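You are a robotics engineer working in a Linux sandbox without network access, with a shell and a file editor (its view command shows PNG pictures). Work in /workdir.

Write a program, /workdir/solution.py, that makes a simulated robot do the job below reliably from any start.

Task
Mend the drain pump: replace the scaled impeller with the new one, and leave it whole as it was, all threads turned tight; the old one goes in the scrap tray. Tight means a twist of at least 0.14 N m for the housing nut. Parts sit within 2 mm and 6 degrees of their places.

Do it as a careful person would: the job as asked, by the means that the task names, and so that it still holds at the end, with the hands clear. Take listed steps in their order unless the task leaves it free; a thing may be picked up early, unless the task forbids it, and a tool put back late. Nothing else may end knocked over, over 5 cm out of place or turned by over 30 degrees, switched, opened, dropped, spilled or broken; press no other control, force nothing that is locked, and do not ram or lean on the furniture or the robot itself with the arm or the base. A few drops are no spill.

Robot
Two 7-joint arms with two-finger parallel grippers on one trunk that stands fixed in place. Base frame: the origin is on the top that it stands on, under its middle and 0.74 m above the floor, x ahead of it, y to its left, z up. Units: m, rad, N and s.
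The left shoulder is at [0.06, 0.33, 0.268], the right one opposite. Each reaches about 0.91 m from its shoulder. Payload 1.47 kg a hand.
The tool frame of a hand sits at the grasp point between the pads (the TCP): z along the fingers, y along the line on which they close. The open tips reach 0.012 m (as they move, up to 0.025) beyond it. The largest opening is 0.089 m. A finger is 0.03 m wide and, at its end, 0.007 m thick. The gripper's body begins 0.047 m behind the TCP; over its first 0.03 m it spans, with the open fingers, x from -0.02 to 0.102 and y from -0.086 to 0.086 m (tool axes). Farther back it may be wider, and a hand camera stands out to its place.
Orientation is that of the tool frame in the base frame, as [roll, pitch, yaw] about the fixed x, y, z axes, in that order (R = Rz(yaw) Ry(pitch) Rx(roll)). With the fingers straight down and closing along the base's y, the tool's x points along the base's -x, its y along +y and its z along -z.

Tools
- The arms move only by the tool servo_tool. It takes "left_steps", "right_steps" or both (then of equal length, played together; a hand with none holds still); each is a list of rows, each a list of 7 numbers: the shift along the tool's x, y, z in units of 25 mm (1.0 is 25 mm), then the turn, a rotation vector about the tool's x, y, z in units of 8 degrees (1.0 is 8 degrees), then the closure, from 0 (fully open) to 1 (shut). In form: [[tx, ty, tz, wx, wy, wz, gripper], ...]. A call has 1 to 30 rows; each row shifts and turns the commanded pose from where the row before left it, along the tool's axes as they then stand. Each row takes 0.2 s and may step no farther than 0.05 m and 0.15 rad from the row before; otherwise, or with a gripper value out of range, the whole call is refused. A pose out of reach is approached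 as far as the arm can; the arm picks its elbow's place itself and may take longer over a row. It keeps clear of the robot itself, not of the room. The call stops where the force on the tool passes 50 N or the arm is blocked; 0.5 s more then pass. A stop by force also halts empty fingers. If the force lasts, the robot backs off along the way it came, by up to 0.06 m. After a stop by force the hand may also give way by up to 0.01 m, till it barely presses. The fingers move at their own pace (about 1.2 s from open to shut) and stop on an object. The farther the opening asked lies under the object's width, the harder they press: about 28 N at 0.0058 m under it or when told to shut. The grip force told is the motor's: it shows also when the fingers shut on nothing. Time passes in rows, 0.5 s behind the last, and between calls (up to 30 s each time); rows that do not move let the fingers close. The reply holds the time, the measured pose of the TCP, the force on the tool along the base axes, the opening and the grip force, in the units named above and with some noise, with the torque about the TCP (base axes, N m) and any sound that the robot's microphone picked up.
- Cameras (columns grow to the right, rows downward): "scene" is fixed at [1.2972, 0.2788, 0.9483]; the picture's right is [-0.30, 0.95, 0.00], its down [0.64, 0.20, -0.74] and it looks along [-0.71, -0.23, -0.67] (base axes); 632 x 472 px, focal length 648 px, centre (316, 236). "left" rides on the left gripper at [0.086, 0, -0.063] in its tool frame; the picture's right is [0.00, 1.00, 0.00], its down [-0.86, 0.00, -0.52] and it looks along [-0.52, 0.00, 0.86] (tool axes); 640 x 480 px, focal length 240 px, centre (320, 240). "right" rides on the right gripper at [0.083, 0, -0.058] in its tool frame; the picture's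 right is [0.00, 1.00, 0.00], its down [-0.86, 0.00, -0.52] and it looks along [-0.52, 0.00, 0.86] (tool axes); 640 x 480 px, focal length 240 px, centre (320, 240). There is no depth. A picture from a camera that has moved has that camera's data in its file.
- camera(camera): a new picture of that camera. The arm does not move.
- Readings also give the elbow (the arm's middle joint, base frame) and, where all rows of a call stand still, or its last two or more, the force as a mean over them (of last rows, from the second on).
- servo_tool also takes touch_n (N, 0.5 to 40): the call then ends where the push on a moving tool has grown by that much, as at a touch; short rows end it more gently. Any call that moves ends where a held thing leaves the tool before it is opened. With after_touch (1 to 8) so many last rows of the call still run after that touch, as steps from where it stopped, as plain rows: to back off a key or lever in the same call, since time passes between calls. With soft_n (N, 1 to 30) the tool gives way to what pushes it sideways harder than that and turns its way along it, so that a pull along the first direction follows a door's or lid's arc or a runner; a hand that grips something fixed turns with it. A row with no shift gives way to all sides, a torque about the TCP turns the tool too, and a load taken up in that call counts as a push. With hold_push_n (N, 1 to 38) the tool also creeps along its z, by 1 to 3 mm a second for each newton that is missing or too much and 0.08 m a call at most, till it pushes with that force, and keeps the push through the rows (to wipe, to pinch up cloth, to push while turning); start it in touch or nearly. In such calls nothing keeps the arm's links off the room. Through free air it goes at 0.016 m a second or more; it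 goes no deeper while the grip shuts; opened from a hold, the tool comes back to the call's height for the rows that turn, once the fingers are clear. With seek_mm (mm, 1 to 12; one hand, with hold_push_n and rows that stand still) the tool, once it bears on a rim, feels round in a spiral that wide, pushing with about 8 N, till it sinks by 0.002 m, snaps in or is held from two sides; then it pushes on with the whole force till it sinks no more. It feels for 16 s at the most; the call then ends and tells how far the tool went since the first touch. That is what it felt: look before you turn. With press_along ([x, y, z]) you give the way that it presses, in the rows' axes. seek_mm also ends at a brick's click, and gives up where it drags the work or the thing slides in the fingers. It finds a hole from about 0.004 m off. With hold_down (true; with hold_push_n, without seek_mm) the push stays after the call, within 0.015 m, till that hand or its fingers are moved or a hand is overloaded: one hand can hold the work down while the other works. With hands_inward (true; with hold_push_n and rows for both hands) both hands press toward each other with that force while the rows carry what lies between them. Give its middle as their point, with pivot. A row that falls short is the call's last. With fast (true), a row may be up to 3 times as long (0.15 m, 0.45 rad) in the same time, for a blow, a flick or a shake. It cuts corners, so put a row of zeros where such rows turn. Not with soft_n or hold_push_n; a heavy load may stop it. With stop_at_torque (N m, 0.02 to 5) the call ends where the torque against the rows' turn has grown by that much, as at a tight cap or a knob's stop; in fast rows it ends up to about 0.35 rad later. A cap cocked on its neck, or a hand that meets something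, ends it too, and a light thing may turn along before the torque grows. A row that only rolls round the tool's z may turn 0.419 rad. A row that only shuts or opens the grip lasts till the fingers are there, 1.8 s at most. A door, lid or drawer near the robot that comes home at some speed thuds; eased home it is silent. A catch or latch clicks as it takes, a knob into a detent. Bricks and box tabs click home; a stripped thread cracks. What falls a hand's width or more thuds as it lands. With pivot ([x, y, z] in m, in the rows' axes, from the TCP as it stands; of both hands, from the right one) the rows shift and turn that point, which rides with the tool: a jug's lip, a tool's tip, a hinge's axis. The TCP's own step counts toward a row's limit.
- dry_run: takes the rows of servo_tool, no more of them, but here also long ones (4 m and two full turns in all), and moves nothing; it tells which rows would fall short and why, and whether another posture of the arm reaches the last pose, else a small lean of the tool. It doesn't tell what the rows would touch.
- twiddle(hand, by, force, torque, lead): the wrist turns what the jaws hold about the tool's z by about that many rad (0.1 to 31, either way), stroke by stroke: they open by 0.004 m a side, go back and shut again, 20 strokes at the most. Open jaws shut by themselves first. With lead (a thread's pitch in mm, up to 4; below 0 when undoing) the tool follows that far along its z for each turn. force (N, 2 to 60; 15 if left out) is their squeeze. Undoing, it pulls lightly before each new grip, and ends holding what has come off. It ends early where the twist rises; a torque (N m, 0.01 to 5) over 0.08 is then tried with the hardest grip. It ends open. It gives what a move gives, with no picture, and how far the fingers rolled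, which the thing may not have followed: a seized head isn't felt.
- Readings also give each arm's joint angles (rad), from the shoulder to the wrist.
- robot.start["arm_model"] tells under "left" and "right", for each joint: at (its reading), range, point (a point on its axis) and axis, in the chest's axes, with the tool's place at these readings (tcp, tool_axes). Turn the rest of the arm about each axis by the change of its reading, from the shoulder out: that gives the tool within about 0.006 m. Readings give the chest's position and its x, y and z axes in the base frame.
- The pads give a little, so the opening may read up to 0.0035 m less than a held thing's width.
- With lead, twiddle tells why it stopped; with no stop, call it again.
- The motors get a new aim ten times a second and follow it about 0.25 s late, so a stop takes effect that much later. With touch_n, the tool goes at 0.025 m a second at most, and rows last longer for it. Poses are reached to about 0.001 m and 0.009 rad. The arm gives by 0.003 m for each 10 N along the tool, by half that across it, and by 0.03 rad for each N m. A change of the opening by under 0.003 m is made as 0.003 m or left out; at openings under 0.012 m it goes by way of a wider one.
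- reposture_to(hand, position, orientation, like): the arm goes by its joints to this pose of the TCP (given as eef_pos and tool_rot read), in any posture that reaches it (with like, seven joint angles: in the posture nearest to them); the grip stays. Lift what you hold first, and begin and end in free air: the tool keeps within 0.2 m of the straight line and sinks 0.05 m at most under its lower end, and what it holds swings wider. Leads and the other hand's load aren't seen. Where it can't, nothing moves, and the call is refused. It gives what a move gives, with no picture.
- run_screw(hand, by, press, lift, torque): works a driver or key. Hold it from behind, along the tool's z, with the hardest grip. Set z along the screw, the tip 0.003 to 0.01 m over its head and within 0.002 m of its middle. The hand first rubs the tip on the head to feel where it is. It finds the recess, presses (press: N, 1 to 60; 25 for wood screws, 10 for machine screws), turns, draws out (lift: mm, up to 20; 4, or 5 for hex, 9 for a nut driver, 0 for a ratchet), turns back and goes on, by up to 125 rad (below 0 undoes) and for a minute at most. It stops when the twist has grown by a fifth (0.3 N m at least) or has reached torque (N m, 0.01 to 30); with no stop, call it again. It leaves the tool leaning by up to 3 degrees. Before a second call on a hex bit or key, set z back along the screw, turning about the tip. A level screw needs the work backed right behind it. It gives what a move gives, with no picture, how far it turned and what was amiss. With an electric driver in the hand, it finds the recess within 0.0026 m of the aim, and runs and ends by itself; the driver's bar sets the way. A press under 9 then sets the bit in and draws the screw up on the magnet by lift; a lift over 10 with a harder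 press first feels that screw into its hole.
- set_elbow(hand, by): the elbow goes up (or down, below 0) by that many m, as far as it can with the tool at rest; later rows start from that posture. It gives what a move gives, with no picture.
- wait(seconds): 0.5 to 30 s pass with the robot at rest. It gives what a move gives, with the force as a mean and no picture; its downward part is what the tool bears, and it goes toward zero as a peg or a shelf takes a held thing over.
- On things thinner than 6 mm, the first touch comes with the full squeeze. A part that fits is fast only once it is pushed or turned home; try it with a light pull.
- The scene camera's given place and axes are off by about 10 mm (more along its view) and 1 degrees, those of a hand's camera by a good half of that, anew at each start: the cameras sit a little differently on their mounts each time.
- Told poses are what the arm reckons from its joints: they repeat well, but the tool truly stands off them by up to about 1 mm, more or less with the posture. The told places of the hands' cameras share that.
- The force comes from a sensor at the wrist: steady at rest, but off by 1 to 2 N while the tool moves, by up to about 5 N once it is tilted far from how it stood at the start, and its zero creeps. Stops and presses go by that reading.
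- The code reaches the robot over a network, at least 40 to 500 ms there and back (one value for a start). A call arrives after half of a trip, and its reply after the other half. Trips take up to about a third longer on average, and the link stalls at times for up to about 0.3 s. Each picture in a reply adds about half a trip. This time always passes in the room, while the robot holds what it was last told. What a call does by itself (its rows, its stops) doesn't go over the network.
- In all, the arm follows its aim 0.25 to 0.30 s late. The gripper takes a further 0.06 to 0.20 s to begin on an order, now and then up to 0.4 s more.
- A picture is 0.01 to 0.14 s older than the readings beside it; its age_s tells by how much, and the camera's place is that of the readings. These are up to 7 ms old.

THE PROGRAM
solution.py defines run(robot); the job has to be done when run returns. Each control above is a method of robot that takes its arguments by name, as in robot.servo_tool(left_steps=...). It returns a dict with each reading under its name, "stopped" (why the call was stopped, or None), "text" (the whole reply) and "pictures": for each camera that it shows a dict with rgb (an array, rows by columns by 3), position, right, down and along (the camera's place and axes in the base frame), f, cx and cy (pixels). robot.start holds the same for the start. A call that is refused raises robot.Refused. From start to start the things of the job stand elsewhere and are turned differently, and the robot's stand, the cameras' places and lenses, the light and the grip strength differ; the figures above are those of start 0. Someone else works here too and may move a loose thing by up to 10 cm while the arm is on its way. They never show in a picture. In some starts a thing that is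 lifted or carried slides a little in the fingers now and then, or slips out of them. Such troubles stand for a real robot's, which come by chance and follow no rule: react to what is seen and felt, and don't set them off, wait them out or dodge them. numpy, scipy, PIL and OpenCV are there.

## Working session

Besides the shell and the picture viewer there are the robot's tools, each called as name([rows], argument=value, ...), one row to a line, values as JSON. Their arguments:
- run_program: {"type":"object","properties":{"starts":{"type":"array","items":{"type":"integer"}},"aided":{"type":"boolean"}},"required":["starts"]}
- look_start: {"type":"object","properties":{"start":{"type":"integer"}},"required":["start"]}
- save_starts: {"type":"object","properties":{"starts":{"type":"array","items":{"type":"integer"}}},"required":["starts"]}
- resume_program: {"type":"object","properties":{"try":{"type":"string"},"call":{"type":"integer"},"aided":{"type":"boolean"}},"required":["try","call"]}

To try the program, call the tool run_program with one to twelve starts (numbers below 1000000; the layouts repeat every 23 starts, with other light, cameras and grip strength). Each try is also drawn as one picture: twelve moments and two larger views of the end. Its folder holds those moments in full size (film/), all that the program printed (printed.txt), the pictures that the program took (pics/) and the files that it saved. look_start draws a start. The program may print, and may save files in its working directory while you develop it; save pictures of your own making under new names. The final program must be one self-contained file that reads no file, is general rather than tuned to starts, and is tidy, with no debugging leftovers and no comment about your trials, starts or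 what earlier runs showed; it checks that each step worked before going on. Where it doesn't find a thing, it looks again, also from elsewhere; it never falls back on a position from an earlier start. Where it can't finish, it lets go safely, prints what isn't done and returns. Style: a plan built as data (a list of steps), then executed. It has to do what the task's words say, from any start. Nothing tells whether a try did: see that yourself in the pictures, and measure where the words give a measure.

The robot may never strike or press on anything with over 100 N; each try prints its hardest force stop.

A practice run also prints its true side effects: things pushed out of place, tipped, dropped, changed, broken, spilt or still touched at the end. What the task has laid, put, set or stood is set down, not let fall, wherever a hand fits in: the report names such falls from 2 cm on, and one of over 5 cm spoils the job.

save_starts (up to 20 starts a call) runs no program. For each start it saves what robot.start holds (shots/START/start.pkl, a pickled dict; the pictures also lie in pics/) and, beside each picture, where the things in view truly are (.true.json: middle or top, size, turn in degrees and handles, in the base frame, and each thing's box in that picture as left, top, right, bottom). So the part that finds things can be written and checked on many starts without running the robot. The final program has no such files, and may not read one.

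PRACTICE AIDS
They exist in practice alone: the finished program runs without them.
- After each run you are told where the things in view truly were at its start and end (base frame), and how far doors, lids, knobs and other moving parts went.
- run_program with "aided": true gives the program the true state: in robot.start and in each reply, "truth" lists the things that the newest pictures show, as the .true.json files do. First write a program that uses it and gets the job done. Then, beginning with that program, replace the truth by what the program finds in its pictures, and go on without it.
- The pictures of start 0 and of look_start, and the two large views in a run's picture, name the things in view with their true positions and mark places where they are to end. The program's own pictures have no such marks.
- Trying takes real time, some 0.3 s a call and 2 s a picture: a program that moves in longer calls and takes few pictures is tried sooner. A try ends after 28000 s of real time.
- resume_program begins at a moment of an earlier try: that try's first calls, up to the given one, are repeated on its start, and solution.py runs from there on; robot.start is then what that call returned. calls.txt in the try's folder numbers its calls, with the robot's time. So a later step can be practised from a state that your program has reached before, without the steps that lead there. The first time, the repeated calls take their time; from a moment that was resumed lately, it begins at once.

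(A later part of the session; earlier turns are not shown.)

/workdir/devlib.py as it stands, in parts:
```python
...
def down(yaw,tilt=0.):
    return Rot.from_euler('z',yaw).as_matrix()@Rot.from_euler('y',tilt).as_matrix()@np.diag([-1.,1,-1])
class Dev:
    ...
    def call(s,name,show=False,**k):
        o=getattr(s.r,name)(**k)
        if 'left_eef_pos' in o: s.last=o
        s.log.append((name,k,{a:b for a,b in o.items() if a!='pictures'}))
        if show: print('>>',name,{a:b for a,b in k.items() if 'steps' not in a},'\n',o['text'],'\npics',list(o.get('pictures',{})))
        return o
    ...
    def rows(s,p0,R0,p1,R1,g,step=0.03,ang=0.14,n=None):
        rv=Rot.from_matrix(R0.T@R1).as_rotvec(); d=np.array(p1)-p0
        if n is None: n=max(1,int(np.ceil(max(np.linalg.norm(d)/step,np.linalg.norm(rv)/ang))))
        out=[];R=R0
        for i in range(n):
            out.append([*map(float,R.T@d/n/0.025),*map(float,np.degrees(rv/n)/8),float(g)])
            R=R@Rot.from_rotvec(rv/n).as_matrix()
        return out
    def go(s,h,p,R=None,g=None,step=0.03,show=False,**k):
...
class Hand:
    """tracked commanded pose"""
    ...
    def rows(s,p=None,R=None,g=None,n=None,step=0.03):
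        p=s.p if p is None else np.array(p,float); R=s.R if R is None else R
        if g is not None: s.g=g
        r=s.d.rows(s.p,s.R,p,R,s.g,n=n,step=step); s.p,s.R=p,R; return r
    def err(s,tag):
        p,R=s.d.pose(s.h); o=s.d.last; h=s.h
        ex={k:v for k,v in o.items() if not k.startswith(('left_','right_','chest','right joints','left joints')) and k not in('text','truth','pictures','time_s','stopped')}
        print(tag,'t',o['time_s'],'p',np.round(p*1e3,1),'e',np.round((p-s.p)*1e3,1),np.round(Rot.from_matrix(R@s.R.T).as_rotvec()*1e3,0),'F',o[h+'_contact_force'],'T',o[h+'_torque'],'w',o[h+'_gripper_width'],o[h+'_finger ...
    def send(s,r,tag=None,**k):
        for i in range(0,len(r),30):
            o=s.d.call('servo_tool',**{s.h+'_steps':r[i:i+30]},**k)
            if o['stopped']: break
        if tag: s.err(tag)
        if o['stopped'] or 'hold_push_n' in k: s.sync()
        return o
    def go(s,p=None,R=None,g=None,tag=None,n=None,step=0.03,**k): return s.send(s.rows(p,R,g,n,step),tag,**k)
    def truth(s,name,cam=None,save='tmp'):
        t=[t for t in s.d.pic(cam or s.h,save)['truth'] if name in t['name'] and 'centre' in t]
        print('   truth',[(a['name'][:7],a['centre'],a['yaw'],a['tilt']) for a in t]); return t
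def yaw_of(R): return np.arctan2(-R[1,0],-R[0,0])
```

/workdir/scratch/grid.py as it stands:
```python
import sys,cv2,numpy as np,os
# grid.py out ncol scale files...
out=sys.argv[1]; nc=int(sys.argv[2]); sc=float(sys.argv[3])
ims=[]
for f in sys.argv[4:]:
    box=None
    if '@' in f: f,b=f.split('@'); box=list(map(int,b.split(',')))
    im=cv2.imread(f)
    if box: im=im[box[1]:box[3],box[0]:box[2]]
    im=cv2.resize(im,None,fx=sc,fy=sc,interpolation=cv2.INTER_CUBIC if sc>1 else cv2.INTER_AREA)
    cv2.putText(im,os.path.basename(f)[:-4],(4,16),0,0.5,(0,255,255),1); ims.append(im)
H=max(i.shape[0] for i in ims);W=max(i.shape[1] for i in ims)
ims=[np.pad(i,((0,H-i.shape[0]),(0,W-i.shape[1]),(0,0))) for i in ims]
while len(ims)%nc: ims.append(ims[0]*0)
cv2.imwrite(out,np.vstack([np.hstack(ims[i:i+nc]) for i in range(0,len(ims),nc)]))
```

View /workdir/scratch/c.png

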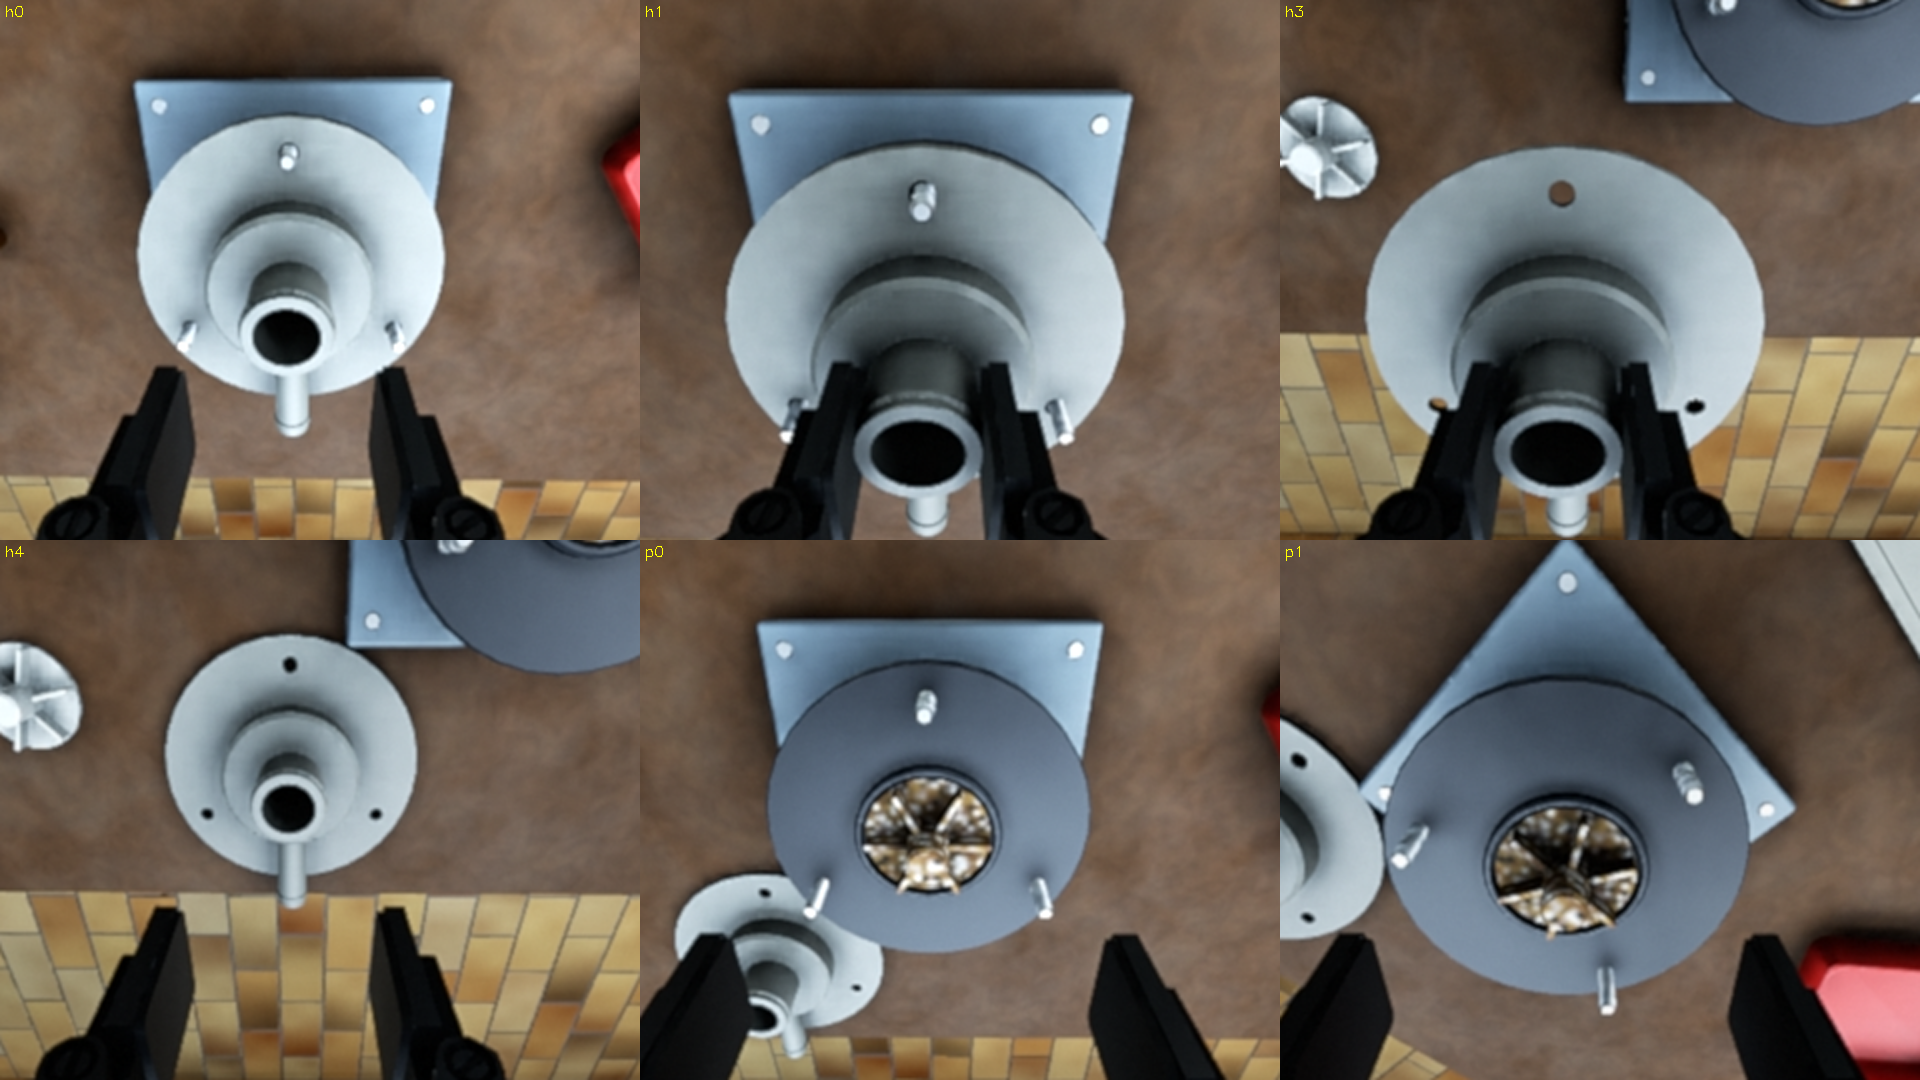

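```bash
cd /workdir; grep -E "^(stroke|touch|open|lift)" runs/007_start0/printed.txt | cut -c1-170 | head -14; cat > solution.py <<'E'
import sys; sys.path.insert(0,'/workdir')
from devlib import *
def run(robot):
    d=Dev(robot); H=Hand(d,'right',0.)
    c=np.array([0.3707,0.0610,0])
    H.go(c+[0,0,0.13],down(-0.785),1.0); H.go(g=1.)
    H.go(c+[0,0,0.105],touch_n=3,step=0.001,tag='hub top'); H.go(c+[0,0,0.12],g=0.74); H.go(g=0.74)
    H.go(c+[0,0,0.09],touch_n=3,step=0.001,tag='vane top')
    H.go(H.p+[0,0,0.002],tag='up'); H.go(g=1,tag='grip'); H.truth('scal',save='i0')
    for i in range(8):
        H.go(H.p+[0,0,0.002],tag='pull')
    H.go(H.p+[0,0,0.03],tag='pull'); H.truth('scal',save='i1')
    H.go([0.41,0.0,0.16],tag='aside'); H.truth('scal',save='i2')
    H.go([0.40,0.03,0.13],tag='aside'); H.truth('scal',save='i3')
    H.go([0.46,0.2,0.16],down(0)); H.go([0.505,0.244,0.16]);H.go([0.505,0.244,0.06]); H.go([0.505,0.244,0.03],touch_n=3,step=0.002,tag='tray'); H.go(g=0.65); H.go([0.505,0.244,0.16]); H.truth('scal',save='i4')
    H.go(c+[0,0,0.16],down(-0.785),0.); H.go(c+[0.025,-0.025,0.10],down(-0.785),0.);H.truth('scal',save='i5')
    H.go(c+[0,0,0.16]); H.go(c+[0.0,0.0,0.16],down(0.6)); H.go(c+[0.02,0.015,0.115],down(0.6)); H.truth('scal',save='i6')
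    H.go(c+[0,0,0.16],down(-0.785),1.); H.go(c+[0,0,0.11]); H.go(c+[0,0,0.085],touch_n=3,step=0.001,tag='shaft top');  H.go(c+[0,0,0.12])
    H.go([0.3357,0.097,0.12]);H.go([0.3357,0.097,0.095],touch_n=3,step=0.001,tag='stud top'); H.go([0.3357,0.097,0.14])
    H.go([0.25,0.0,0.14]); H.go([0.25,0.0,0.035]); H.go([0.25,0.0,0.015],touch_n=3,step=0.001,tag='table'); H.go([0.25,0,0.14])
E
```

```text
touch t 141.4 p [ 200.6 -120.6   46.1] e [ 0.6 -0.6  6.1] [-2. -5.  3.] F [0.1, 0.0, 0.7] T [-0.04, -0.01, -0.01] w 0.0215 28.1 stopped in row 8 (right hand): the force o
open t 142.6 p [ 200.6 -120.6   46.1] e [0. 0. 0.] [0. 0. 0.] F [0.1, 0.2, 0.3] T [-0.03, 0.01, -0.01] w 0.0355 0.0  
stroke 0 t 152.5 p [335.5  97.5 110.5] e [ 0.5  0.5 -3.4] [-2. -7.  1.] F [4.3, 4.9, -6.3] T [0.05, -0.05, -0.02] w 0.0211 28.0  
stroke 4 t 174.1 p [335.1  97.1 112.4] e [ 0.1  0.1 -3.3] [-0. -3.  2.] F [2.6, 2.8, -6.3] T [0.03, 0.03, 0.01] w 0.0218 28.0  
stroke 8 t 196.8 p [335.5  97.3 114.6] e [ 0.5  0.3 -2.9] [-0. -3.  1.] F [1.4, 1.9, -4.7] T [0.05, 0.01, 0.01] w 0.0215 28.0  
stroke 12 t 218.3 p [335.1  97.1 115.7] e [ 0.1  0.1 -3.6] [-3. -2.  2.] F [2.1, 2.5, -6.1] T [0.05, -0.02, -0.02] w 0.0215 28.1  
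stroke 13 t 223.7 p [335.1  97.2 118.7] e [ 0.1  0.2 -1. ] [-4.  2. -5.] F [0.9, 0.1, -0.6] T [0.03, 0.02, -0.02] w 0.0218 28.3  
lift t 224.7 p [335.6  97.1 159.3] e [ 0.6  0.1 -0.7] [-4.  2. -5.] F [0.4, 0.3, -0.3] T [-0.08, 0.08, -0.01] w 0.0218 27.6  
touch t 231.4 p [ 199.6 -179.5   45.2] e [-0.4  0.5  5.2] [-2. -0. -4.] F [0.5, -0.1, 0.3] T [-0.02, 0.04, -0.02] w 0.0218 28.1 stopped in row 8 (right hand): the force o
open t 232.6 p [ 199.6 -179.5   45.2] e [0. 0. 0.] [0. 0. 1.] F [0.2, -0.2, 0.5] T [0.02, 0.04, -0.02] w 0.0359 0.0  
stroke 0 t 242.3 p [420.6  76.2 110.6] e [ 0.3  0.7 -3.3] [ 4. -2.  6.] F [4.3, 2.2, -1.5] T [0.01, -0.09, -0.04] w 0.0211 28.2  
stroke 4 t 264.3 p [420.8  76.2 112.2] e [ 0.5  0.7 -3.5] [ 3. -4. 12.] F [5.7, 2.9, -4.3] T [0.03, -0.04, -0.03] w 0.0218 27.6  
stroke 8 t 285.7 p [420.7  76.2 114. ] e [ 0.4  0.7 -3.5] [ 1. -2. 10.] F [4.9, 1.7, -3.0] T [0.04, -0.1, -0.04] w 0.0215 28.0  
stroke 12 t 307.1 p [420.7  76.3 115.4] e [ 0.4  0.8 -3.9] [ 0.  0. 11.] F [5.2, 2.3, -5.3] T [0.08, -0.1, -0.03] w 0.0215 27.4  
```

resume_program(try="007_start0", call=130, aided=true)

```text
start 0: the program ran to its end; ended at 413 s after 48 calls; force stops 1, the hardest at 56 N; side effects: none; picture: runs/008_start0/film.png
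truly, at the start (base frame, m): new impeller middle [0.275, -0.155, 0.013], turned -63.0 degrees; pump housing middle [0.375, 0.056, 0.085], turned 45.0 degrees; housing nut middle [0.335, 0.096, 0.08], turned 45.0 degrees; housing nut middle [0.356, 0.011, 0.08], turned 45.0 degrees; housing nut middle [0.42, 0.075, 0.08], turned 45.0 degrees; scrap tray top [0.505, 0.244, 0.004], turned 84.0 degrees; leaflet middle [0.243, 0.262, 0.133], turned 45.0 degrees; scrap tray middle [0.505, 0.244, 0.013], turned 84.0 degrees
truly, at the end (base frame, m): new impeller middle [0.275, -0.155, 0.013], turned -63.0 degrees; pump housing middle [0.393, -0.096, 0.025], turned 45.0 degrees; housing nut middle [0.199, -0.18, 0.015], turned 105.0 degrees; housing nut middle [0.2, -0.121, 0.015], turned 5.0 degrees; housing nut middle [0.26, -0.06, 0.015], turned 105.0 degrees; scaled impeller middle [0.497, 0.223, 0.017], turned 86.0 degrees; scrap tray top [0.505, 0.244, 0.004], turned 84.0 degrees; leaflet middle [0.243, 0.262, 0.133], turned 45.0 degrees; scrap tray middle [0.505, 0.244, 0.013], turned 84.0 degrees
[0.371, 0.06, 0.119], 45.0, 0)]
aside t 370.2 p [409.8  -0.2 159.4] e [-0.2 -0.2 -0.6] [-0.  0.  2.] F [0.0, 0.1, -0.1] T [-0.04, 0.01, -0.02] w 0.0148 27.9  
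   truth [('scaled ', [0.409, -0.001, 0.133], 45.0, 0)]
aside t 371.4 p [400.2  30.1 129.7] e [ 0.2  0.1 -0.3] [-1. -1.  2.] F [0.2, 0.0, 0.1] T [0.01, 0.04, 0.0] w 0.0148 28.0  
   truth [('scaled ', [0.4, 0.029, 0.103], 45.0, 0)]
tray t 380.7 p [497.3 224.5  44. ] e [ -7.7 -19.5  14. ] [ -0.   0. -58.] F [0.0, 0.0, 0.5] T [0.01, 0.03, -0.01] w 0.0148 27.4 stopped in row 10 (right hand): the force on the tool changed by as much as was asked; the commanded pose now lies on the row's line, as far along as the tool got {'stopped in row 10 (right hand)': "the force on the tool changed by as much as was asked; the commanded pose now lies on the row's line, as far along as the tool got"}
   truth [('scaled ', [0.497, 0.223, 0.017], 86.0, 0)]
   truth [('scaled ', [0.497, 0.223, 0.017], 86.0, 0)]
   truth [('scaled ', [0.497, 0.223, 0.017], 86.0, 0)]
shaft top t 398.9 p [370.2  62.7 100.8] e [-0.5  1.7 15.8] [-8. 11. -1.] F [-0.2, -0.2, 1.0] T [0.0, 0.03, 0.0] w 0.0 20.9 stopped in row 12 (right hand): the force on the tool changed by as much as was asked; the commanded pose now lies on the row's line, as far along as the tool got {'stops so far': '1, the hardest at 56 N', 'stopped in row 12 (right hand)': "the force on the tool changed by as much as was asked; the commanded pose now lies on the row's line, as far along as the tool got"}
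stud top t 404.9 p [335.4  96.6 105. ] e [-0.3 -0.4 10. ] [0. 0. 0.] F [0.2, -0.4, 0.5] T [0.03, 0.07, -0.02] w 0.0 20.8 stopped in row 18 (right hand): the force on the tool changed by as much as was asked; the commanded pose now lies on the row's line, as far along as the tool got {'stops so far': '1, the hardest at 56 N', 'stopped in row 18 (right hand)': "the force on the tool changed by as much as was asked; the commanded pose now lies on the row's line, as far along as the tool got"}
table t 411.8 p [250.1   0.9  25. ] e [ 0.1  0.9 10. ] [0. 0. 0.] F [0.4, -0.1, 0.4] T [0.01, 0.08, -0.01] w 0.0 20.4 stopped in row 12 (right hand): the force on the tool changed by as much as was asked; the commanded pose now lies on the row's line, as far along as the tool got {'stops so far': '1, the hardest at 56 N', 'stopped in row 12 (right hand)': "the force on the tool changed by as much as was asked; the commanded pose now lies on the row's line, as far along as the tool got"}
```

```bash
cd /workdir; R=$(ls -d runs/* | tail -1); echo $R; tail -1 $R/calls.txt; cd $R; cut -c1-140 printed.txt; python3 ../../scratch/grid.py ../../scratch/c.png 3 2 i0.png@170,120,490,390 i1.png@170,120,490,390 i3.png@170,120,490,390 i4.png@170,80,490,350 i5.png@170,50,490,320 i6.png@170,50,490,320
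```

```text
runs/008_start0
178 413.2 s servo_tool
hub top t 352.0 p [370.1  61.4 111.1] e [-0.6  0.4  6.1] [-1.  1.  1.] F [0.1, -0.2, 1.0] T [0.01, 0.05, -0.02] w 0.0 20.7 stopped in row 22
vane top t 359.5 p [371.2  61.   98.1] e [0.5 0.  8.1] [0. 0. 0.] F [0.2, 0.0, 0.2] T [0.0, 0.05, -0.01] w 0.0229 0.1 stopped in row 24 (rig
up t 360.3 p [371.5  60.7  99.8] e [ 0.3 -0.3 -0.3] [-0.  0.  2.] F [0.3, 0.0, 0.2] T [-0.01, 0.05, -0.01] w 0.0229 0.1  
grip t 361.5 p [371.5  60.7  99.9] e [ 0.3 -0.3 -0.2] [0. 0. 0.] F [0.3, 0.1, 0.2] T [0.0, 0.04, -0.01] w 0.0148 28.5  
   truth [('scaled ', [0.371, 0.06, 0.073], 45.0, 0)]
pull t 362.4 p [371.4  60.8 101.8] e [ 0.2 -0.2 -0.3] [-0.  0.  2.] F [0.1, -0.1, -0.1] T [0.01, 0.03, -0.02] w 0.0148 28.1  
pull t 363.2 p [371.4  61.1 104. ] e [ 0.2  0.1 -0.1] [ 1. -1.  2.] F [0.3, -0.2, -0.2] T [0.03, 0.06, -0.02] w 0.0148 27.9  
pull t 364.0 p [371.2  61.1 105.8] e [ 0.   0.1 -0.3] [-0.  0.  2.] F [0.1, -0.1, -0.2] T [0.02, 0.04, -0.01] w 0.0148 27.8  
pull t 364.8 p [371.3  61.1 108. ] e [ 0.1  0.1 -0.1] [-0.  0.  2.] F [0.2, -0.2, -0.2] T [0.03, 0.04, -0.01] w 0.0148 28.2  
pull t 365.6 p [371.3  61.1 109.8] e [ 0.1  0.1 -0.3] [-0.  0.  2.] F [0.1, 0.1, -0.4] T [-0.02, 0.03, -0.02] w 0.0148 28.0  
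pull t 366.4 p [371.5  61.2 111.9] e [ 0.3  0.2 -0.2] [0. 0. 0.] F [0.2, 0.0, -0.1] T [0.0, 0.04, -0.02] w 0.0148 27.8  
pull t 367.2 p [371.5  61.2 113.9] e [ 0.3  0.2 -0.2] [ 2. -2.  0.] F [0.1, 0.3, -0.2] T [-0.04, 0.01, -0.01] w 0.0148 28.0  
pull t 368.1 p [371.7  61.3 115.9] e [ 0.5  0.3 -0.2] [ 2. -2.  0.] F [0.1, -0.2, 0.0] T [0.02, 0.02, -0.02] w 0.0148 27.9  
pull t 368.9 p [370.6  60.5 145.5] e [-0.6 -0.5 -0.6] [-0.  0.  2.] F [0.2, 0.1, -0.3] T [-0.03, 0.03, -0.02] w 0.0148 28.5  
   truth [('scaled ', [0.371, 0.06, 0.119], 45.0, 0)]
aside t 370.2 p [409.8  -0.2 159.4] e [-0.2 -0.2 -0.6] [-0.  0.  2.] F [0.0, 0.1, -0.1] T [-0.04, 0.01, -0.02] w 0.0148 27.9  
   truth [('scaled ', [0.409, -0.001, 0.133], 45.0, 0)]
aside t 371.4 p [400.2  30.1 129.7] e [ 0.2  0.1 -0.3] [-1. -1.  2.] F [0.2, 0.0, 0.1] T [0.01, 0.04, 0.0] w 0.0148 28.0  
   truth [('scaled ', [0.4, 0.029, 0.103], 45.0, 0)]
tray t 380.7 p [497.3 224.5  44. ] e [ -7.7 -19.5  14. ] [ -0.   0. -58.] F [0.0, 0.0, 0.5] T [0.01, 0.03, -0.01] w 0.0148 27.4 stopped in r
   truth [('scaled ', [0.497, 0.223, 0.017], 86.0, 0)]
   truth [('scaled ', [0.497, 0.223, 0.017], 86.0, 0)]
   truth [('scaled ', [0.497, 0.223, 0.017], 86.0, 0)]
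shaft top t 398.9 p [370.2  62.7 100.8] e [-0.5  1.7 15.8] [-8. 11. -1.] F [-0.2, -0.2, 1.0] T [0.0, 0.03, 0.0] w 0.0 20.9 stopped in row 12
stud top t 404.9 p [335.4  96.6 105. ] e [-0.3 -0.4 10. ] [0. 0. 0.] F [0.2, -0.4, 0.5] T [0.03, 0.07, -0.02] w 0.0 20.8 stopped in row 18 (
table t 411.8 p [250.1   0.9  25. ] e [ 0.1  0.9 10. ] [0. 0. 0.] F [0.4, -0.1, 0.4] T [0.01, 0.08, -0.01] w 0.0 20.4 stopped in row 12 (rig
```

View /workdir/scratch/c.png

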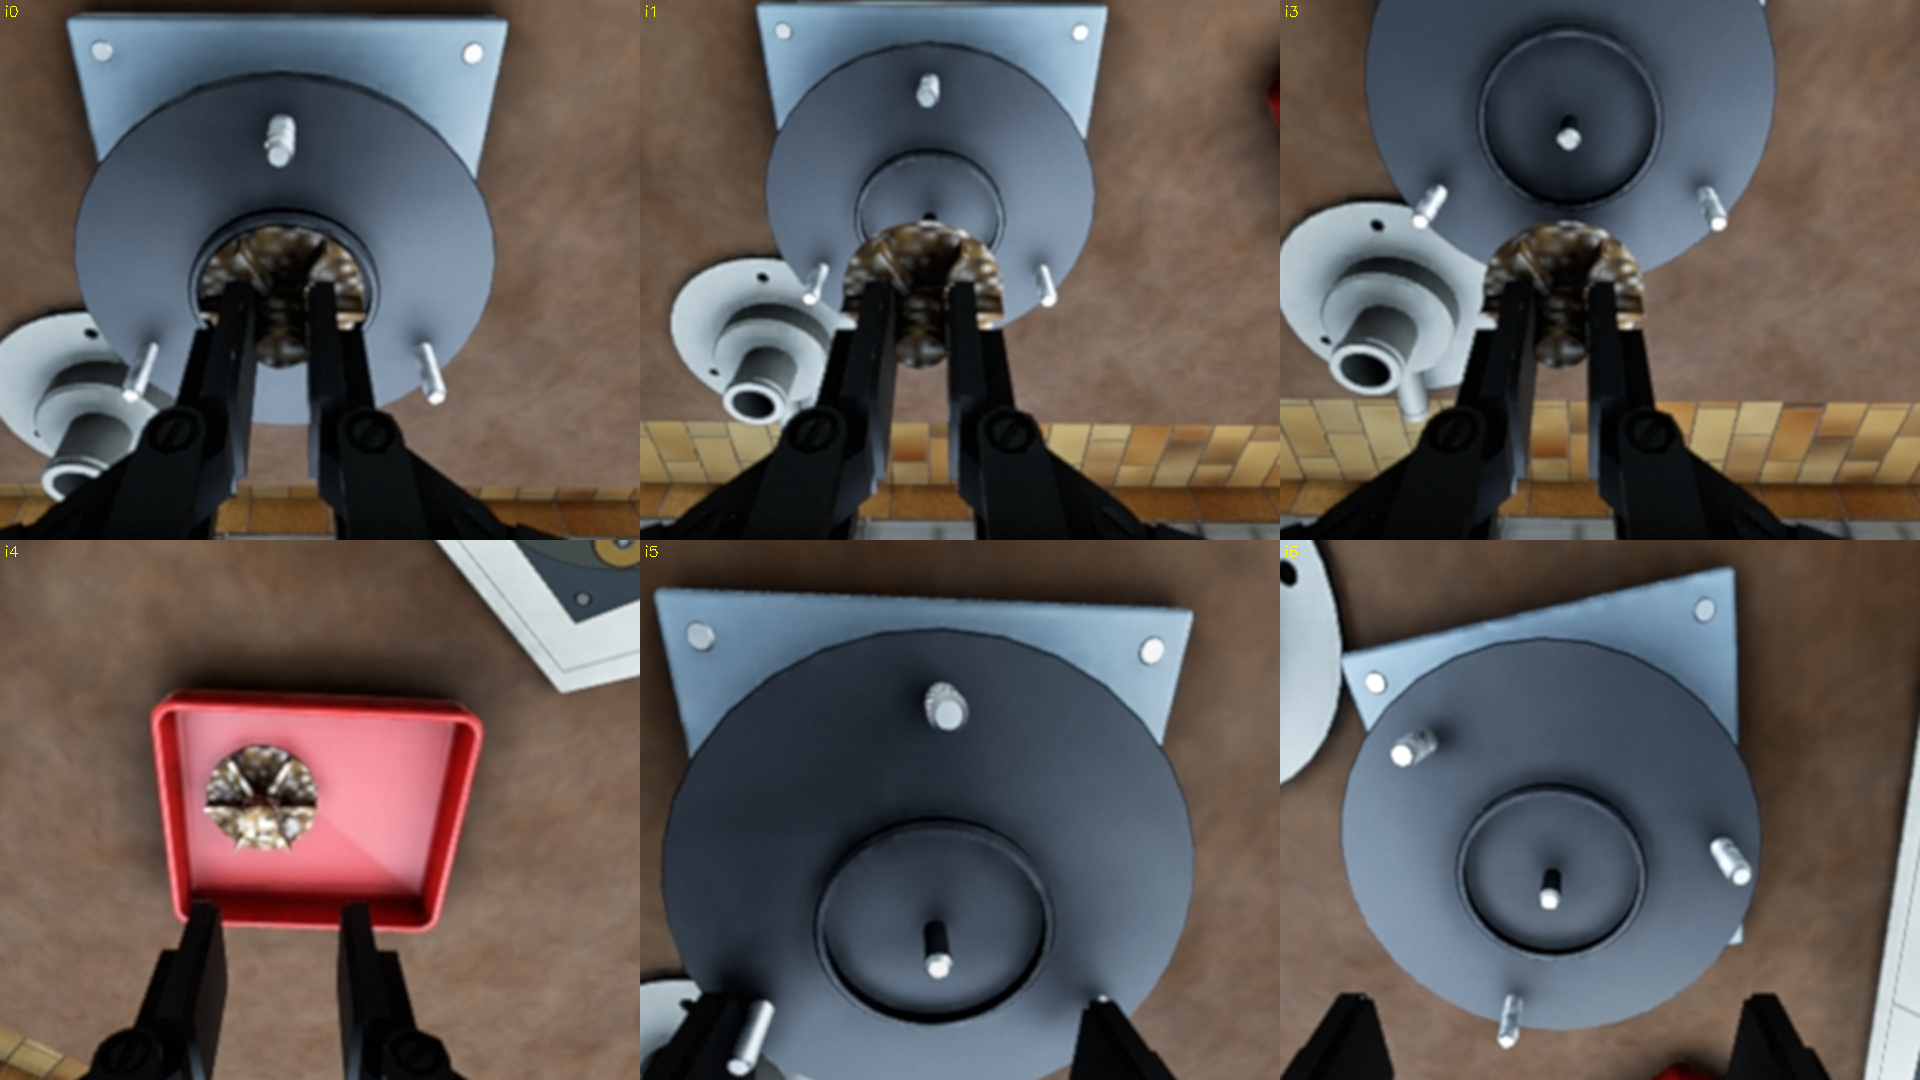

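```bash
cd /workdir; sed -i "s/o\['stopped'\] or '',ex or '')/(o['stopped'] or '')[:75][25:],{k:v for k,v in ex.items() if not k.startswith('stop')} or '')/" devlib.py; cat > solution.py <<'E'
import sys; sys.path.insert(0,'/workdir')
from devlib import *
def run(robot):
    d=Dev(robot); H=Hand(d,'right',1.)
    c=np.array([0.3712,0.0608,0]); m=np.array([0.2755,-0.1545,0])
    H.go(m+[0,0,0.14],down(0.5),0.6); H.go(m+[0,0,0.040]); H.go(g=1); H.go(g=0.7); H.go(R=down(-1.05)); H.go(g=1,tag='grip'); H.truth('new',save='n0')
    H.go(m+[0,0,0.13]); H.go(c+[0,0,0.125],down(-0.785)); H.truth('new',save='n1')
    for off in (0.003,0.002,0.001,-0.001,-0.002,-0.003,0):
        H.go(c+[off,0,0.120]); H.go(c+[off,0,0.096],touch_n=4,step=0.001,tag=f'imp off {off}'); 
        if off: H.go([*H.p[:2],0.12])
    H.truth('new',save='n2'); H.go(g=0.7); H.go(c+[0,0,0.16]); H.truth('new',save='n3')
    H.go([0.3891,-0.0904,0.16],g=0.45); H.go([0.3891,-0.0904,0.056]); H.go(g=1,tag='grip'); H.go([0.3891,-0.0904,0.16]); H.go(c+[0,0,0.16]); H.truth('hous',save='n4')
    for off,a in ((0.002,0),(0.001,0),(-0.001,0),(-0.002,0),(0,0.02),(0,0.04),(0,0)):
        H.go(c+[off,0,0.146],down(-0.785+a)); H.go(c+[off,0,0.112],touch_n=4,step=0.001,tag=f'hous off {off} {a}'); 
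        if off or a: H.go([*H.p[:2],0.146])
    H.go(g=0.45); H.go(c+[0,0,0.16]); H.truth('hous',save='n5')
    m=np.array([0.1996,-0.1795,0])
    H.go(m+[0,0,0.16],down(-1.2),0.6); H.go(m+[0,0,0.0452]); H.go(g=1); H.go(g=0.63); H.go(R=down(0.3)); H.go(g=1,tag='grip'); H.truth('nut',save='n6'); H.go(m+[0,0,0.14])
    n=np.array([0.3353,0.0972,0]); H.go(n+[0,0,0.14],down(0.6)); H.truth('nut',save='n7')
    for off in (0.003,0.002,0.001,-0.001,-0.002,0):
        H.go(n+[off,0,0.129]); H.go(n+[off,0,0.11],touch_n=4,step=0.001,tag=f'nut off {off}'); 
        if off: H.go([*H.p[:2],0.129])
    H.truth('nut',save='n8')
E
```

```text
(no output)
```

resume_program(try="008_start0", call=178, aided=true)

```text
start 0: the program ran to its end; ended at 581 s after 95 calls; force stops 2, the hardest at 56 N; side effects: dp nut0 is still touched; picture: runs/009_start0/film.png
truly, at the start (base frame, m): new impeller middle [0.275, -0.155, 0.013], turned -63.0 degrees; pump housing middle [0.375, 0.056, 0.085], turned 45.0 degrees; housing nut middle [0.335, 0.096, 0.08], turned 45.0 degrees; housing nut middle [0.356, 0.011, 0.08], turned 45.0 degrees; housing nut middle [0.42, 0.075, 0.08], turned 45.0 degrees; scrap tray top [0.505, 0.244, 0.004], turned 84.0 degrees; leaflet middle [0.243, 0.262, 0.133], turned 45.0 degrees; scrap tray middle [0.505, 0.244, 0.013], turned 84.0 degrees
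truly, at the end (base frame, m): new impeller middle [0.279, -0.251, 0.013], turned -64.0 degrees; pump housing middle [0.375, 0.055, 0.085], turned 45.0 degrees; housing nut middle [0.335, 0.096, 0.085], turned 111.0 degrees; housing nut middle [0.2, -0.121, 0.015], turned 5.0 degrees; housing nut middle [0.26, -0.06, 0.015], turned 105.0 degrees; scaled impeller middle [0.497, 0.223, 0.017], turned 86.0 degrees; scrap tray top [0.505, 0.244, 0.004], turned 84.0 degrees; leaflet middle [0.243, 0.262, 0.133], turned 45.0 degrees; scrap tray middle [0.505, 0.244, 0.013], turned 84.0 degrees
 0.8, 1.7] T [0.05, -0.03, -0.02] w 0.0318 27.8 hand): the force on the tool changed by as much as 
hous off 0 0.02 t 522.4 p [371.8  59.9 131. ] e [ 0.6 -0.9 19. ] [-6.  0. -5.] F [3.3, -0.6, -0.6] T [0.02, -0.07, -0.09] w 0.0318 28.1 hand): the force on the tool changed by as much as 
hous off 0 0.04 t 527.5 p [370.   61.9 137. ] e [-1.2  1.1 25. ] [3. 1. 3.] F [0.5, -0.1, -0.8] T [0.02, 0.09, -0.01] w 0.0318 28.1 hand): the force on the tool changed by as much as 
hous off 0 0 t 536.9 p [371.6  60.7 115.6] e [ 0.4 -0.1  3.6] [ 2.  3. -3.] F [0.4, 0.2, 1.0] T [-0.08, 0.12, -0.01] w 0.0318 27.8 and): the force on the tool changed by as much as  
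   truth [('pump ho', [0.375, 0.055, 0.085], 45.0, 0), ('housing', [0.199, -0.18, 0.015], 105.0, 0), ('housing', [0.2, -0.121, 0.015], 5.0, 0), ('housing', [0.26, -0.06, 0.015], 105.0, 0)]
grip t 551.6 p [ 200.5 -180.8   45.2] e [ 0.9 -1.3  0. ] [ 0. -2.  6.] F [0.3, -0.3, 0.3] T [0.05, 0.06, -0.02] w 0.0218 27.8  
   truth [('housing', [0.199, -0.181, 0.015], 105.0, 0), ('housing', [0.2, -0.121, 0.015], 5.0, 0), ('housing', [0.26, -0.06, 0.015], 105.0, 0)]
   truth [('housing', [0.334, 0.096, 0.109], 122.0, 0), ('housing', [0.2, -0.121, 0.015], 5.0, 0), ('housing', [0.26, -0.06, 0.015], 105.0, 0)]
nut off 0.003 t 560.4 p [336.   97.4 117. ] e [-2.3  0.2  7. ] [-1. -1.  6.] F [-0.7, 0.9, 0.5] T [0.0, 0.06, -0.02] w 0.0218 28.0 hand): the force on the tool changed by as much as 
nut off 0.002 t 563.9 p [338.1  97.  127.2] e [ 0.8 -0.2 17.2] [7. 2. 2.] F [0.0, 0.3, 0.8] T [0.03, 0.09, -0.01] w 0.0218 27.9 and): the force on the tool changed by as much as  
nut off 0.001 t 568.4 p [336.1  97.4 120.2] e [-0.2  0.2 10.2] [-10.  -2.  -2.] F [-0.2, 0.3, 0.6] T [0.05, 0.13, 0.0] w 0.0215 28.0 hand): the force on the tool changed by as much as 
nut off -0.001 t 572.9 p [335.5  97.1 122.1] e [ 1.2 -0.1 12.1] [-2. -1.  0.] F [0.4, -0.1, 0.5] T [-0.03, 0.13, -0.01] w 0.0211 27.8 hand): the force on the tool changed by as much as 
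nut off -0.002 t 577.0 p [335.1  96.5 122.7] e [ 1.8 -0.7 12.7] [ 6. -5. -1.] F [2.6, 1.2, 0.1] T [0.04, 0.05, -0.01] w 0.0211 27.6 hand): the force on the tool changed by as much as 
nut off 0 t 580.9 p [335.1  96.6 122.7] e [-0.2 -0.6 12.7] [-2. -1. -1.] F [2.9, -1.9, 1.5] T [0.0, 0.01, 0.0] w 0.0211 28.0 and): the force on the tool changed by as much as  
   truth [('housing', [0.335, 0.096, 0.085], 111.0, 0), ('housing', [0.2, -0.121, 0.015], 5.0, 0), ('housing', [0.26, -0.06, 0.015], 105.0, 0)]
```

```bash
cd /workdir; R=$(ls -d runs/* | tail -1); echo $R; tail -1 $R/calls.txt; cd $R; cut -c1-200 printed.txt | head -16
```

```text
runs/009_start0
273 581.0 s camera
grip t 424.4 p [ 275.7 -154.6   50.8] e [0.6 0.  1. ] [-2. -1. -3.] F [0.4, -0.2, 0.2] T [0.02, 0.07, -0.01] w 0.0 22.4  
   truth [('new imp', [0.279, -0.251, 0.013], -64.0, 0)]
   truth [('new imp', [0.279, -0.251, 0.013], -64.0, 0)]
imp off 0.003 t 434.3 p [375.3  61.2 100.9] e [1.1 0.4 4.9] [-1.  4. -1.] F [0.0, -0.3, 0.7] T [0.02, 0.04, -0.01] w 0.0 23.1 hand): the force on the tool changed by as much as 
imp off 0.002 t 440.7 p [372.7  60.5 101. ] e [-0.5 -0.3  5. ] [ 0. -0.  1.] F [0.3, -0.3, 0.7] T [0.03, 0.06, -0.01] w 0.0 21.9 hand): the force on the tool changed by as much as 
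imp off 0.001 t 447.2 p [372.   61.  101.2] e [-0.2  0.2  5.2] [0. 0. 0.] F [0.5, -0.2, 0.6] T [0.03, 0.08, -0.02] w 0.0 22.9 hand): the force on the tool changed by as much as 
imp off -0.001 t 453.5 p [370.5  60.7 100.8] e [ 0.3 -0.1  4.8] [0. 0. 0.] F [0.1, -0.3, 1.0] T [0.01, 0.05, -0.02] w 0.0 22.7 hand): the force on the tool changed by as much as 
imp off -0.002 t 460.0 p [368.8  60.7 101. ] e [-0.4 -0.1  5. ] [0. 0. 0.] F [0.1, -0.2, 0.7] T [-0.02, 0.06, -0.01] w 0.0 22.4 hand): the force on the tool changed by as much as 
imp off -0.003 t 466.4 p [368.4  60.7 100.9] e [ 0.2 -0.1  4.9] [0. 0. 0.] F [0.3, -0.3, 0.7] T [0.0, 0.08, -0.02] w 0.0 22.9 hand): the force on the tool changed by as much as 
imp off 0 t 473.0 p [371.2  60.5 100.9] e [ 0.  -0.3  4.9] [0. 0. 0.] F [0.0, -0.3, 0.8] T [-0.02, 0.06, -0.02] w 0.0 22.8 hand): the force on the tool changed by as much as 
   truth [('new imp', [0.279, -0.251, 0.013], -64.0, 0)]
   truth [('new imp', [0.279, -0.251, 0.013], -64.0, 0)]
grip t 480.1 p [388.7 -89.9  55.5] e [-0.4  0.5 -0.5] [-0.  0. -1.] F [0.4, -0.2, 0.7] T [-0.06, 0.16, -0.01] w 0.0318 28.1  
   truth [('pump ho', [0.375, 0.056, 0.129], 45.0, 0), ('housing', [0.199, -0.18, 0.015], 105.0, 0), ('housing', [0.2, -0.121, 0.015], 5.0, 0), ('housing', [0.26, -0.06, 0.015], 105.0, 0)]
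hous off 0.002 0 t 492.2 p [371.8  61.5 115.8] e [-1.4  0.7  3.8] [-1. -3. -1.] F [-0.3, -0.3, 0.4] T [0.03, 0.12, -0.03] w 0.0318 28.0 and): the force on the tool changed by as much as  
hous off 0.001 0 t 501.7 p [372.   61.1 115.9] e [-0.2  0.3  3.9] [ 7. -0.  1.] F [-0.5, 0.6, -0.2] T [0.0, 0.1, -0.01] w 0.0318 28.1 and): the force on the tool changed by as much as  
```

```bash
cd /workdir; sed -n 177,188p runs/009_start0/calls.txt; cat > solution.py <<'E'
import sys; sys.path.insert(0,'/workdir')
from devlib import *
def run(robot):
    d=Dev(robot); H=Hand(d,'right',1.)
    m=np.array([0.2755,-0.1545,0])
    H.truth('new','scene',save='a')
    H.go(m+[0,0,0.14],down(0.5),0.6,tag='over'); H.truth('new',save='n0'); H.truth('new','scene',save='b')
    o=H.go(m+[0,0,0.040],tag='down'); print(o['text'].split('\n')[-4:]);  H.truth('new',save='n1'); H.truth('new','scene',save='c')
    H.go(g=1,tag='grip');  H.truth('new',save='n2')
E
```

```text
177 411.8 s servo_tool
178 413.2 s servo_tool
179 415.8 s servo_tool
180 417.4 s servo_tool
181 418.8 s servo_tool
182 420.0 s servo_tool
183 423.0 s servo_tool
184 424.4 s servo_tool
185 424.5 s camera
186 425.8 s servo_tool
187 428.0 s servo_tool
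188 428.1 s camera
```

resume_program(try="008_start0", call=178, aided=true)

```text
start 0: the program ran to its end; ended at 420 s after 9 calls; force stops 1, the hardest at 50 N; side effects: none; picture: runs/010_start0/film.png
truly, at the start (base frame, m): new impeller middle [0.275, -0.155, 0.013], turned -63.0 degrees; pump housing middle [0.375, 0.056, 0.085], turned 45.0 degrees; housing nut middle [0.335, 0.096, 0.08], turned 45.0 degrees; housing nut middle [0.356, 0.011, 0.08], turned 45.0 degrees; housing nut middle [0.42, 0.075, 0.08], turned 45.0 degrees; scrap tray top [0.505, 0.244, 0.004], turned 84.0 degrees; leaflet middle [0.243, 0.262, 0.133], turned 45.0 degrees; scrap tray middle [0.505, 0.244, 0.013], turned 84.0 degrees
truly, at the end (base frame, m): new impeller middle [0.279, -0.252, 0.013], turned -65.0 degrees; pump housing middle [0.393, -0.096, 0.025], turned 45.0 degrees; housing nut middle [0.199, -0.18, 0.015], turned 105.0 degrees; housing nut middle [0.2, -0.121, 0.015], turned 5.0 degrees; housing nut middle [0.26, -0.06, 0.015], turned 105.0 degrees; scaled impeller middle [0.497, 0.223, 0.017], turned 86.0 degrees; scrap tray top [0.505, 0.244, 0.004], turned 84.0 degrees; leaflet middle [0.243, 0.262, 0.133], turned 45.0 degrees; scrap tray middle [0.505, 0.244, 0.013], turned 84.0 degrees
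   truth [('new imp', [0.275, -0.155, 0.013], -63.0, 0)]
over t 416.1 p [ 275.3 -154.1  140.1] e [-0.2  0.4  0.1] [-3. -4. -1.] F [0.3, 0.1, 0.4] T [-0.02, 0.06, -0.01] w 0.0359 0.0  
   truth [('new imp', [0.275, -0.155, 0.013], -63.0, 0)]
   truth [('new imp', [0.275, -0.155, 0.013], -63.0, 0)]
down t 418.0 p [ 275.8 -154.3   50.5] e [ 0.3  0.2 10.5] [-10.   0.  -1.] F [0.4, 0.0, 0.2] T [0.0, 0.09, -0.01] w 0.0359 0.0 and): the force on the tool passed its limit at 50 
['chest position: [-0.0003, -0.0, 0.268]', 'chest axes: [[1.0, 0.0, 0.0], [0.0, 1.0, 0.0], [0.0, 0.0, 1.0]]', 'stops so far: 2, the hardest at 56 N', 'stopped in row 4 (right hand): the force on the tool passed its limit at 50 N (the readings are from after the stop); the commanded pose is now the measured one']
   truth [('new imp', [0.279, -0.252, 0.013], -65.0, 0)]
   truth [('new imp', [0.279, -0.252, 0.013], -65.0, 0)]
grip t 419.7 p [ 275.7 -154.3   50.5] e [-0.1  0.   0. ] [ 2.  0. -0.] F [0.4, -0.1, 0.1] T [0.01, 0.08, -0.01] w 0.0 22.8  
   truth [('new imp', [0.279, -0.252, 0.013], -65.0, 0)]
```

```bash
cd /workdir; cat > solution.py <<'E'
import sys; sys.path.insert(0,'/workdir')
from devlib import *
def run(robot):
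    d=Dev(robot); H=Hand(d,'right',1.)
    m=np.array([0.2755,-0.1545,0])
    H.go(m+[0,0,0.14],down(0.5),0.6,tag='over'); H.truth('new',save='n0')
    for z in (0.12,0.10,0.08,0.07,0.06,0.05,0.045,0.04):
        H.go(m+[0,0,z],tag='down',touch_n=4); H.truth('new',save='n%d'%(z*1000))
    d.call('wait',seconds=2);  H.truth('new',save='n1')
E
```

```text
(no output)
```

resume_program(try="008_start0", call=178, aided=true)

```text
start 0: the program ran to its end; ended at 429 s after 20 calls; force stops 0; side effects: none; picture: runs/011_start0/film.png
truly, at the start (base frame, m): new impeller middle [0.275, -0.155, 0.013], turned -63.0 degrees; pump housing middle [0.375, 0.056, 0.085], turned 45.0 degrees; housing nut middle [0.335, 0.096, 0.08], turned 45.0 degrees; housing nut middle [0.356, 0.011, 0.08], turned 45.0 degrees; housing nut middle [0.42, 0.075, 0.08], turned 45.0 degrees; scrap tray top [0.505, 0.244, 0.004], turned 84.0 degrees; leaflet middle [0.243, 0.262, 0.133], turned 45.0 degrees; scrap tray middle [0.505, 0.244, 0.013], turned 84.0 degrees
truly, at the end (base frame, m): new impeller middle [0.279, -0.252, 0.013], turned -66.0 degrees; pump housing middle [0.393, -0.096, 0.025], turned 45.0 degrees; housing nut middle [0.199, -0.18, 0.015], turned 105.0 degrees; housing nut middle [0.2, -0.121, 0.015], turned 5.0 degrees; housing nut middle [0.26, -0.06, 0.015], turned 105.0 degrees; scaled impeller middle [0.497, 0.223, 0.017], turned 86.0 degrees; scrap tray top [0.505, 0.244, 0.004], turned 84.0 degrees; leaflet middle [0.243, 0.262, 0.133], turned 45.0 degrees; scrap tray middle [0.505, 0.244, 0.013], turned 84.0 degrees
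over t 415.8 p [ 275.3 -153.5  139.7] e [-0.2  1.  -0.3] [-4.  0.  1.] F [0.2, 0.2, 0.1] T [-0.04, 0.06, -0.02] w 0.0359 0.0  
   truth [('new imp', [0.275, -0.155, 0.013], -63.0, 0)]
down t 417.4 p [ 275.9 -154.1  119.9] e [ 0.4  0.4 -0.1] [-8.  0. -1.] F [0.3, 0.1, 0.4] T [-0.02, 0.05, -0.01] w 0.0359 0.0  
   truth [('new imp', [0.275, -0.155, 0.013], -63.0, 0)]
down t 418.9 p [ 276.  -154.2  100.5] e [0.5 0.3 0.5] [-7. -1. -2.] F [0.4, 0.0, 0.1] T [0.0, 0.08, -0.01] w 0.0359 0.0  
   truth [('new imp', [0.275, -0.155, 0.013], -63.0, 0)]
down t 420.5 p [ 275.5 -154.5   79.9] e [ 0.   0.  -0.1] [-7. -1. -0.] F [0.3, -0.2, 0.4] T [0.02, 0.07, -0.01] w 0.0359 0.1  
   truth [('new imp', [0.276, -0.189, 0.013], -65.0, 0)]
down t 421.6 p [ 275.9 -154.9   69.9] e [ 0.4 -0.4 -0.1] [-8. -1. -2.] F [0.6, 0.0, 0.3] T [0.0, 0.09, -0.02] w 0.0359 0.0  
   truth [('new imp', [0.279, -0.252, 0.013], -66.0, 0)]
down t 422.8 p [ 275.8 -154.2   59.9] e [ 0.3  0.3 -0.1] [-8. -1. -2.] F [0.3, -0.1, 0.2] T [0.01, 0.06, -0.02] w 0.0359 0.0  
   truth [('new imp', [0.279, -0.252, 0.013], -66.0, 0)]
down t 423.9 p [ 276.  -154.7   49.7] e [ 0.5 -0.2 -0.3] [-8. -1. -2.] F [0.5, 0.0, 0.1] T [0.01, 0.08, -0.01] w 0.0359 0.0  
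   truth [('new imp', [0.279, -0.252, 0.013], -66.0, 0)]
down t 424.8 p [ 276.  -154.6   45.3] e [ 0.5 -0.1  0.3] [-8. -1. -2.] F [0.4, -0.3, 0.3] T [0.03, 0.08, -0.01] w 0.0359 0.1  
   truth [('new imp', [0.279, -0.252, 0.013], -66.0, 0)]
down t 425.8 p [ 275.8 -154.3   40. ] e [0.3 0.2 0. ] [-8. -1. -2.] F [0.2, 0.1, 0.3] T [-0.02, 0.06, 0.0] w 0.0359 0.1  
   truth [('new imp', [0.279, -0.252, 0.013], -66.0, 0)]
   truth [('new imp', [0.279, -0.252, 0.013], -66.0, 0)]
```

```bash
cd /workdir; cat > solution.py <<'E'
import sys; sys.path.insert(0,'/workdir')
from devlib import *
def run(robot):
    d=Dev(robot); H=Hand(d,'right',1.)
    n=np.array([0.3353,0.0970,0]); z=0.1155
    H.go(g=0.65); H.go(n+[0,0,z],down(0.6)); S=2.8; tot=0
    for k in range(16):
        r=H.rows(g=0.65); r+=H.rows(n+[0,0,z]); r+=H.rows(R=down(0.6),n=7); r+=H.rows(g=1); H.send(r)
        o=H.send(H.rows(R=down(0.6-S),n=7),f'in {k}',stop_at_torque=0.12)
        z-=S/6283
        if k in(0,1,5): H.truth('nut')
        if o['stopped']: print(o['stopped'],yaw_of(H.R)); break
    H.truth('nut')
    H.go(g=0.65,tag='open'); H.go(R=down(0.6),n=7); H.go(g=1,tag='grip'); y=0.6
    for k in range(30):
        y-=0.02 if k<15 else 0.06; o=H.go(R=down(y),tag='%.2f'%y)
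        if k%5==4: H.truth('nut')
    print(o['text'].split('\n')[-3:])
E
```

```text
(no output)
```

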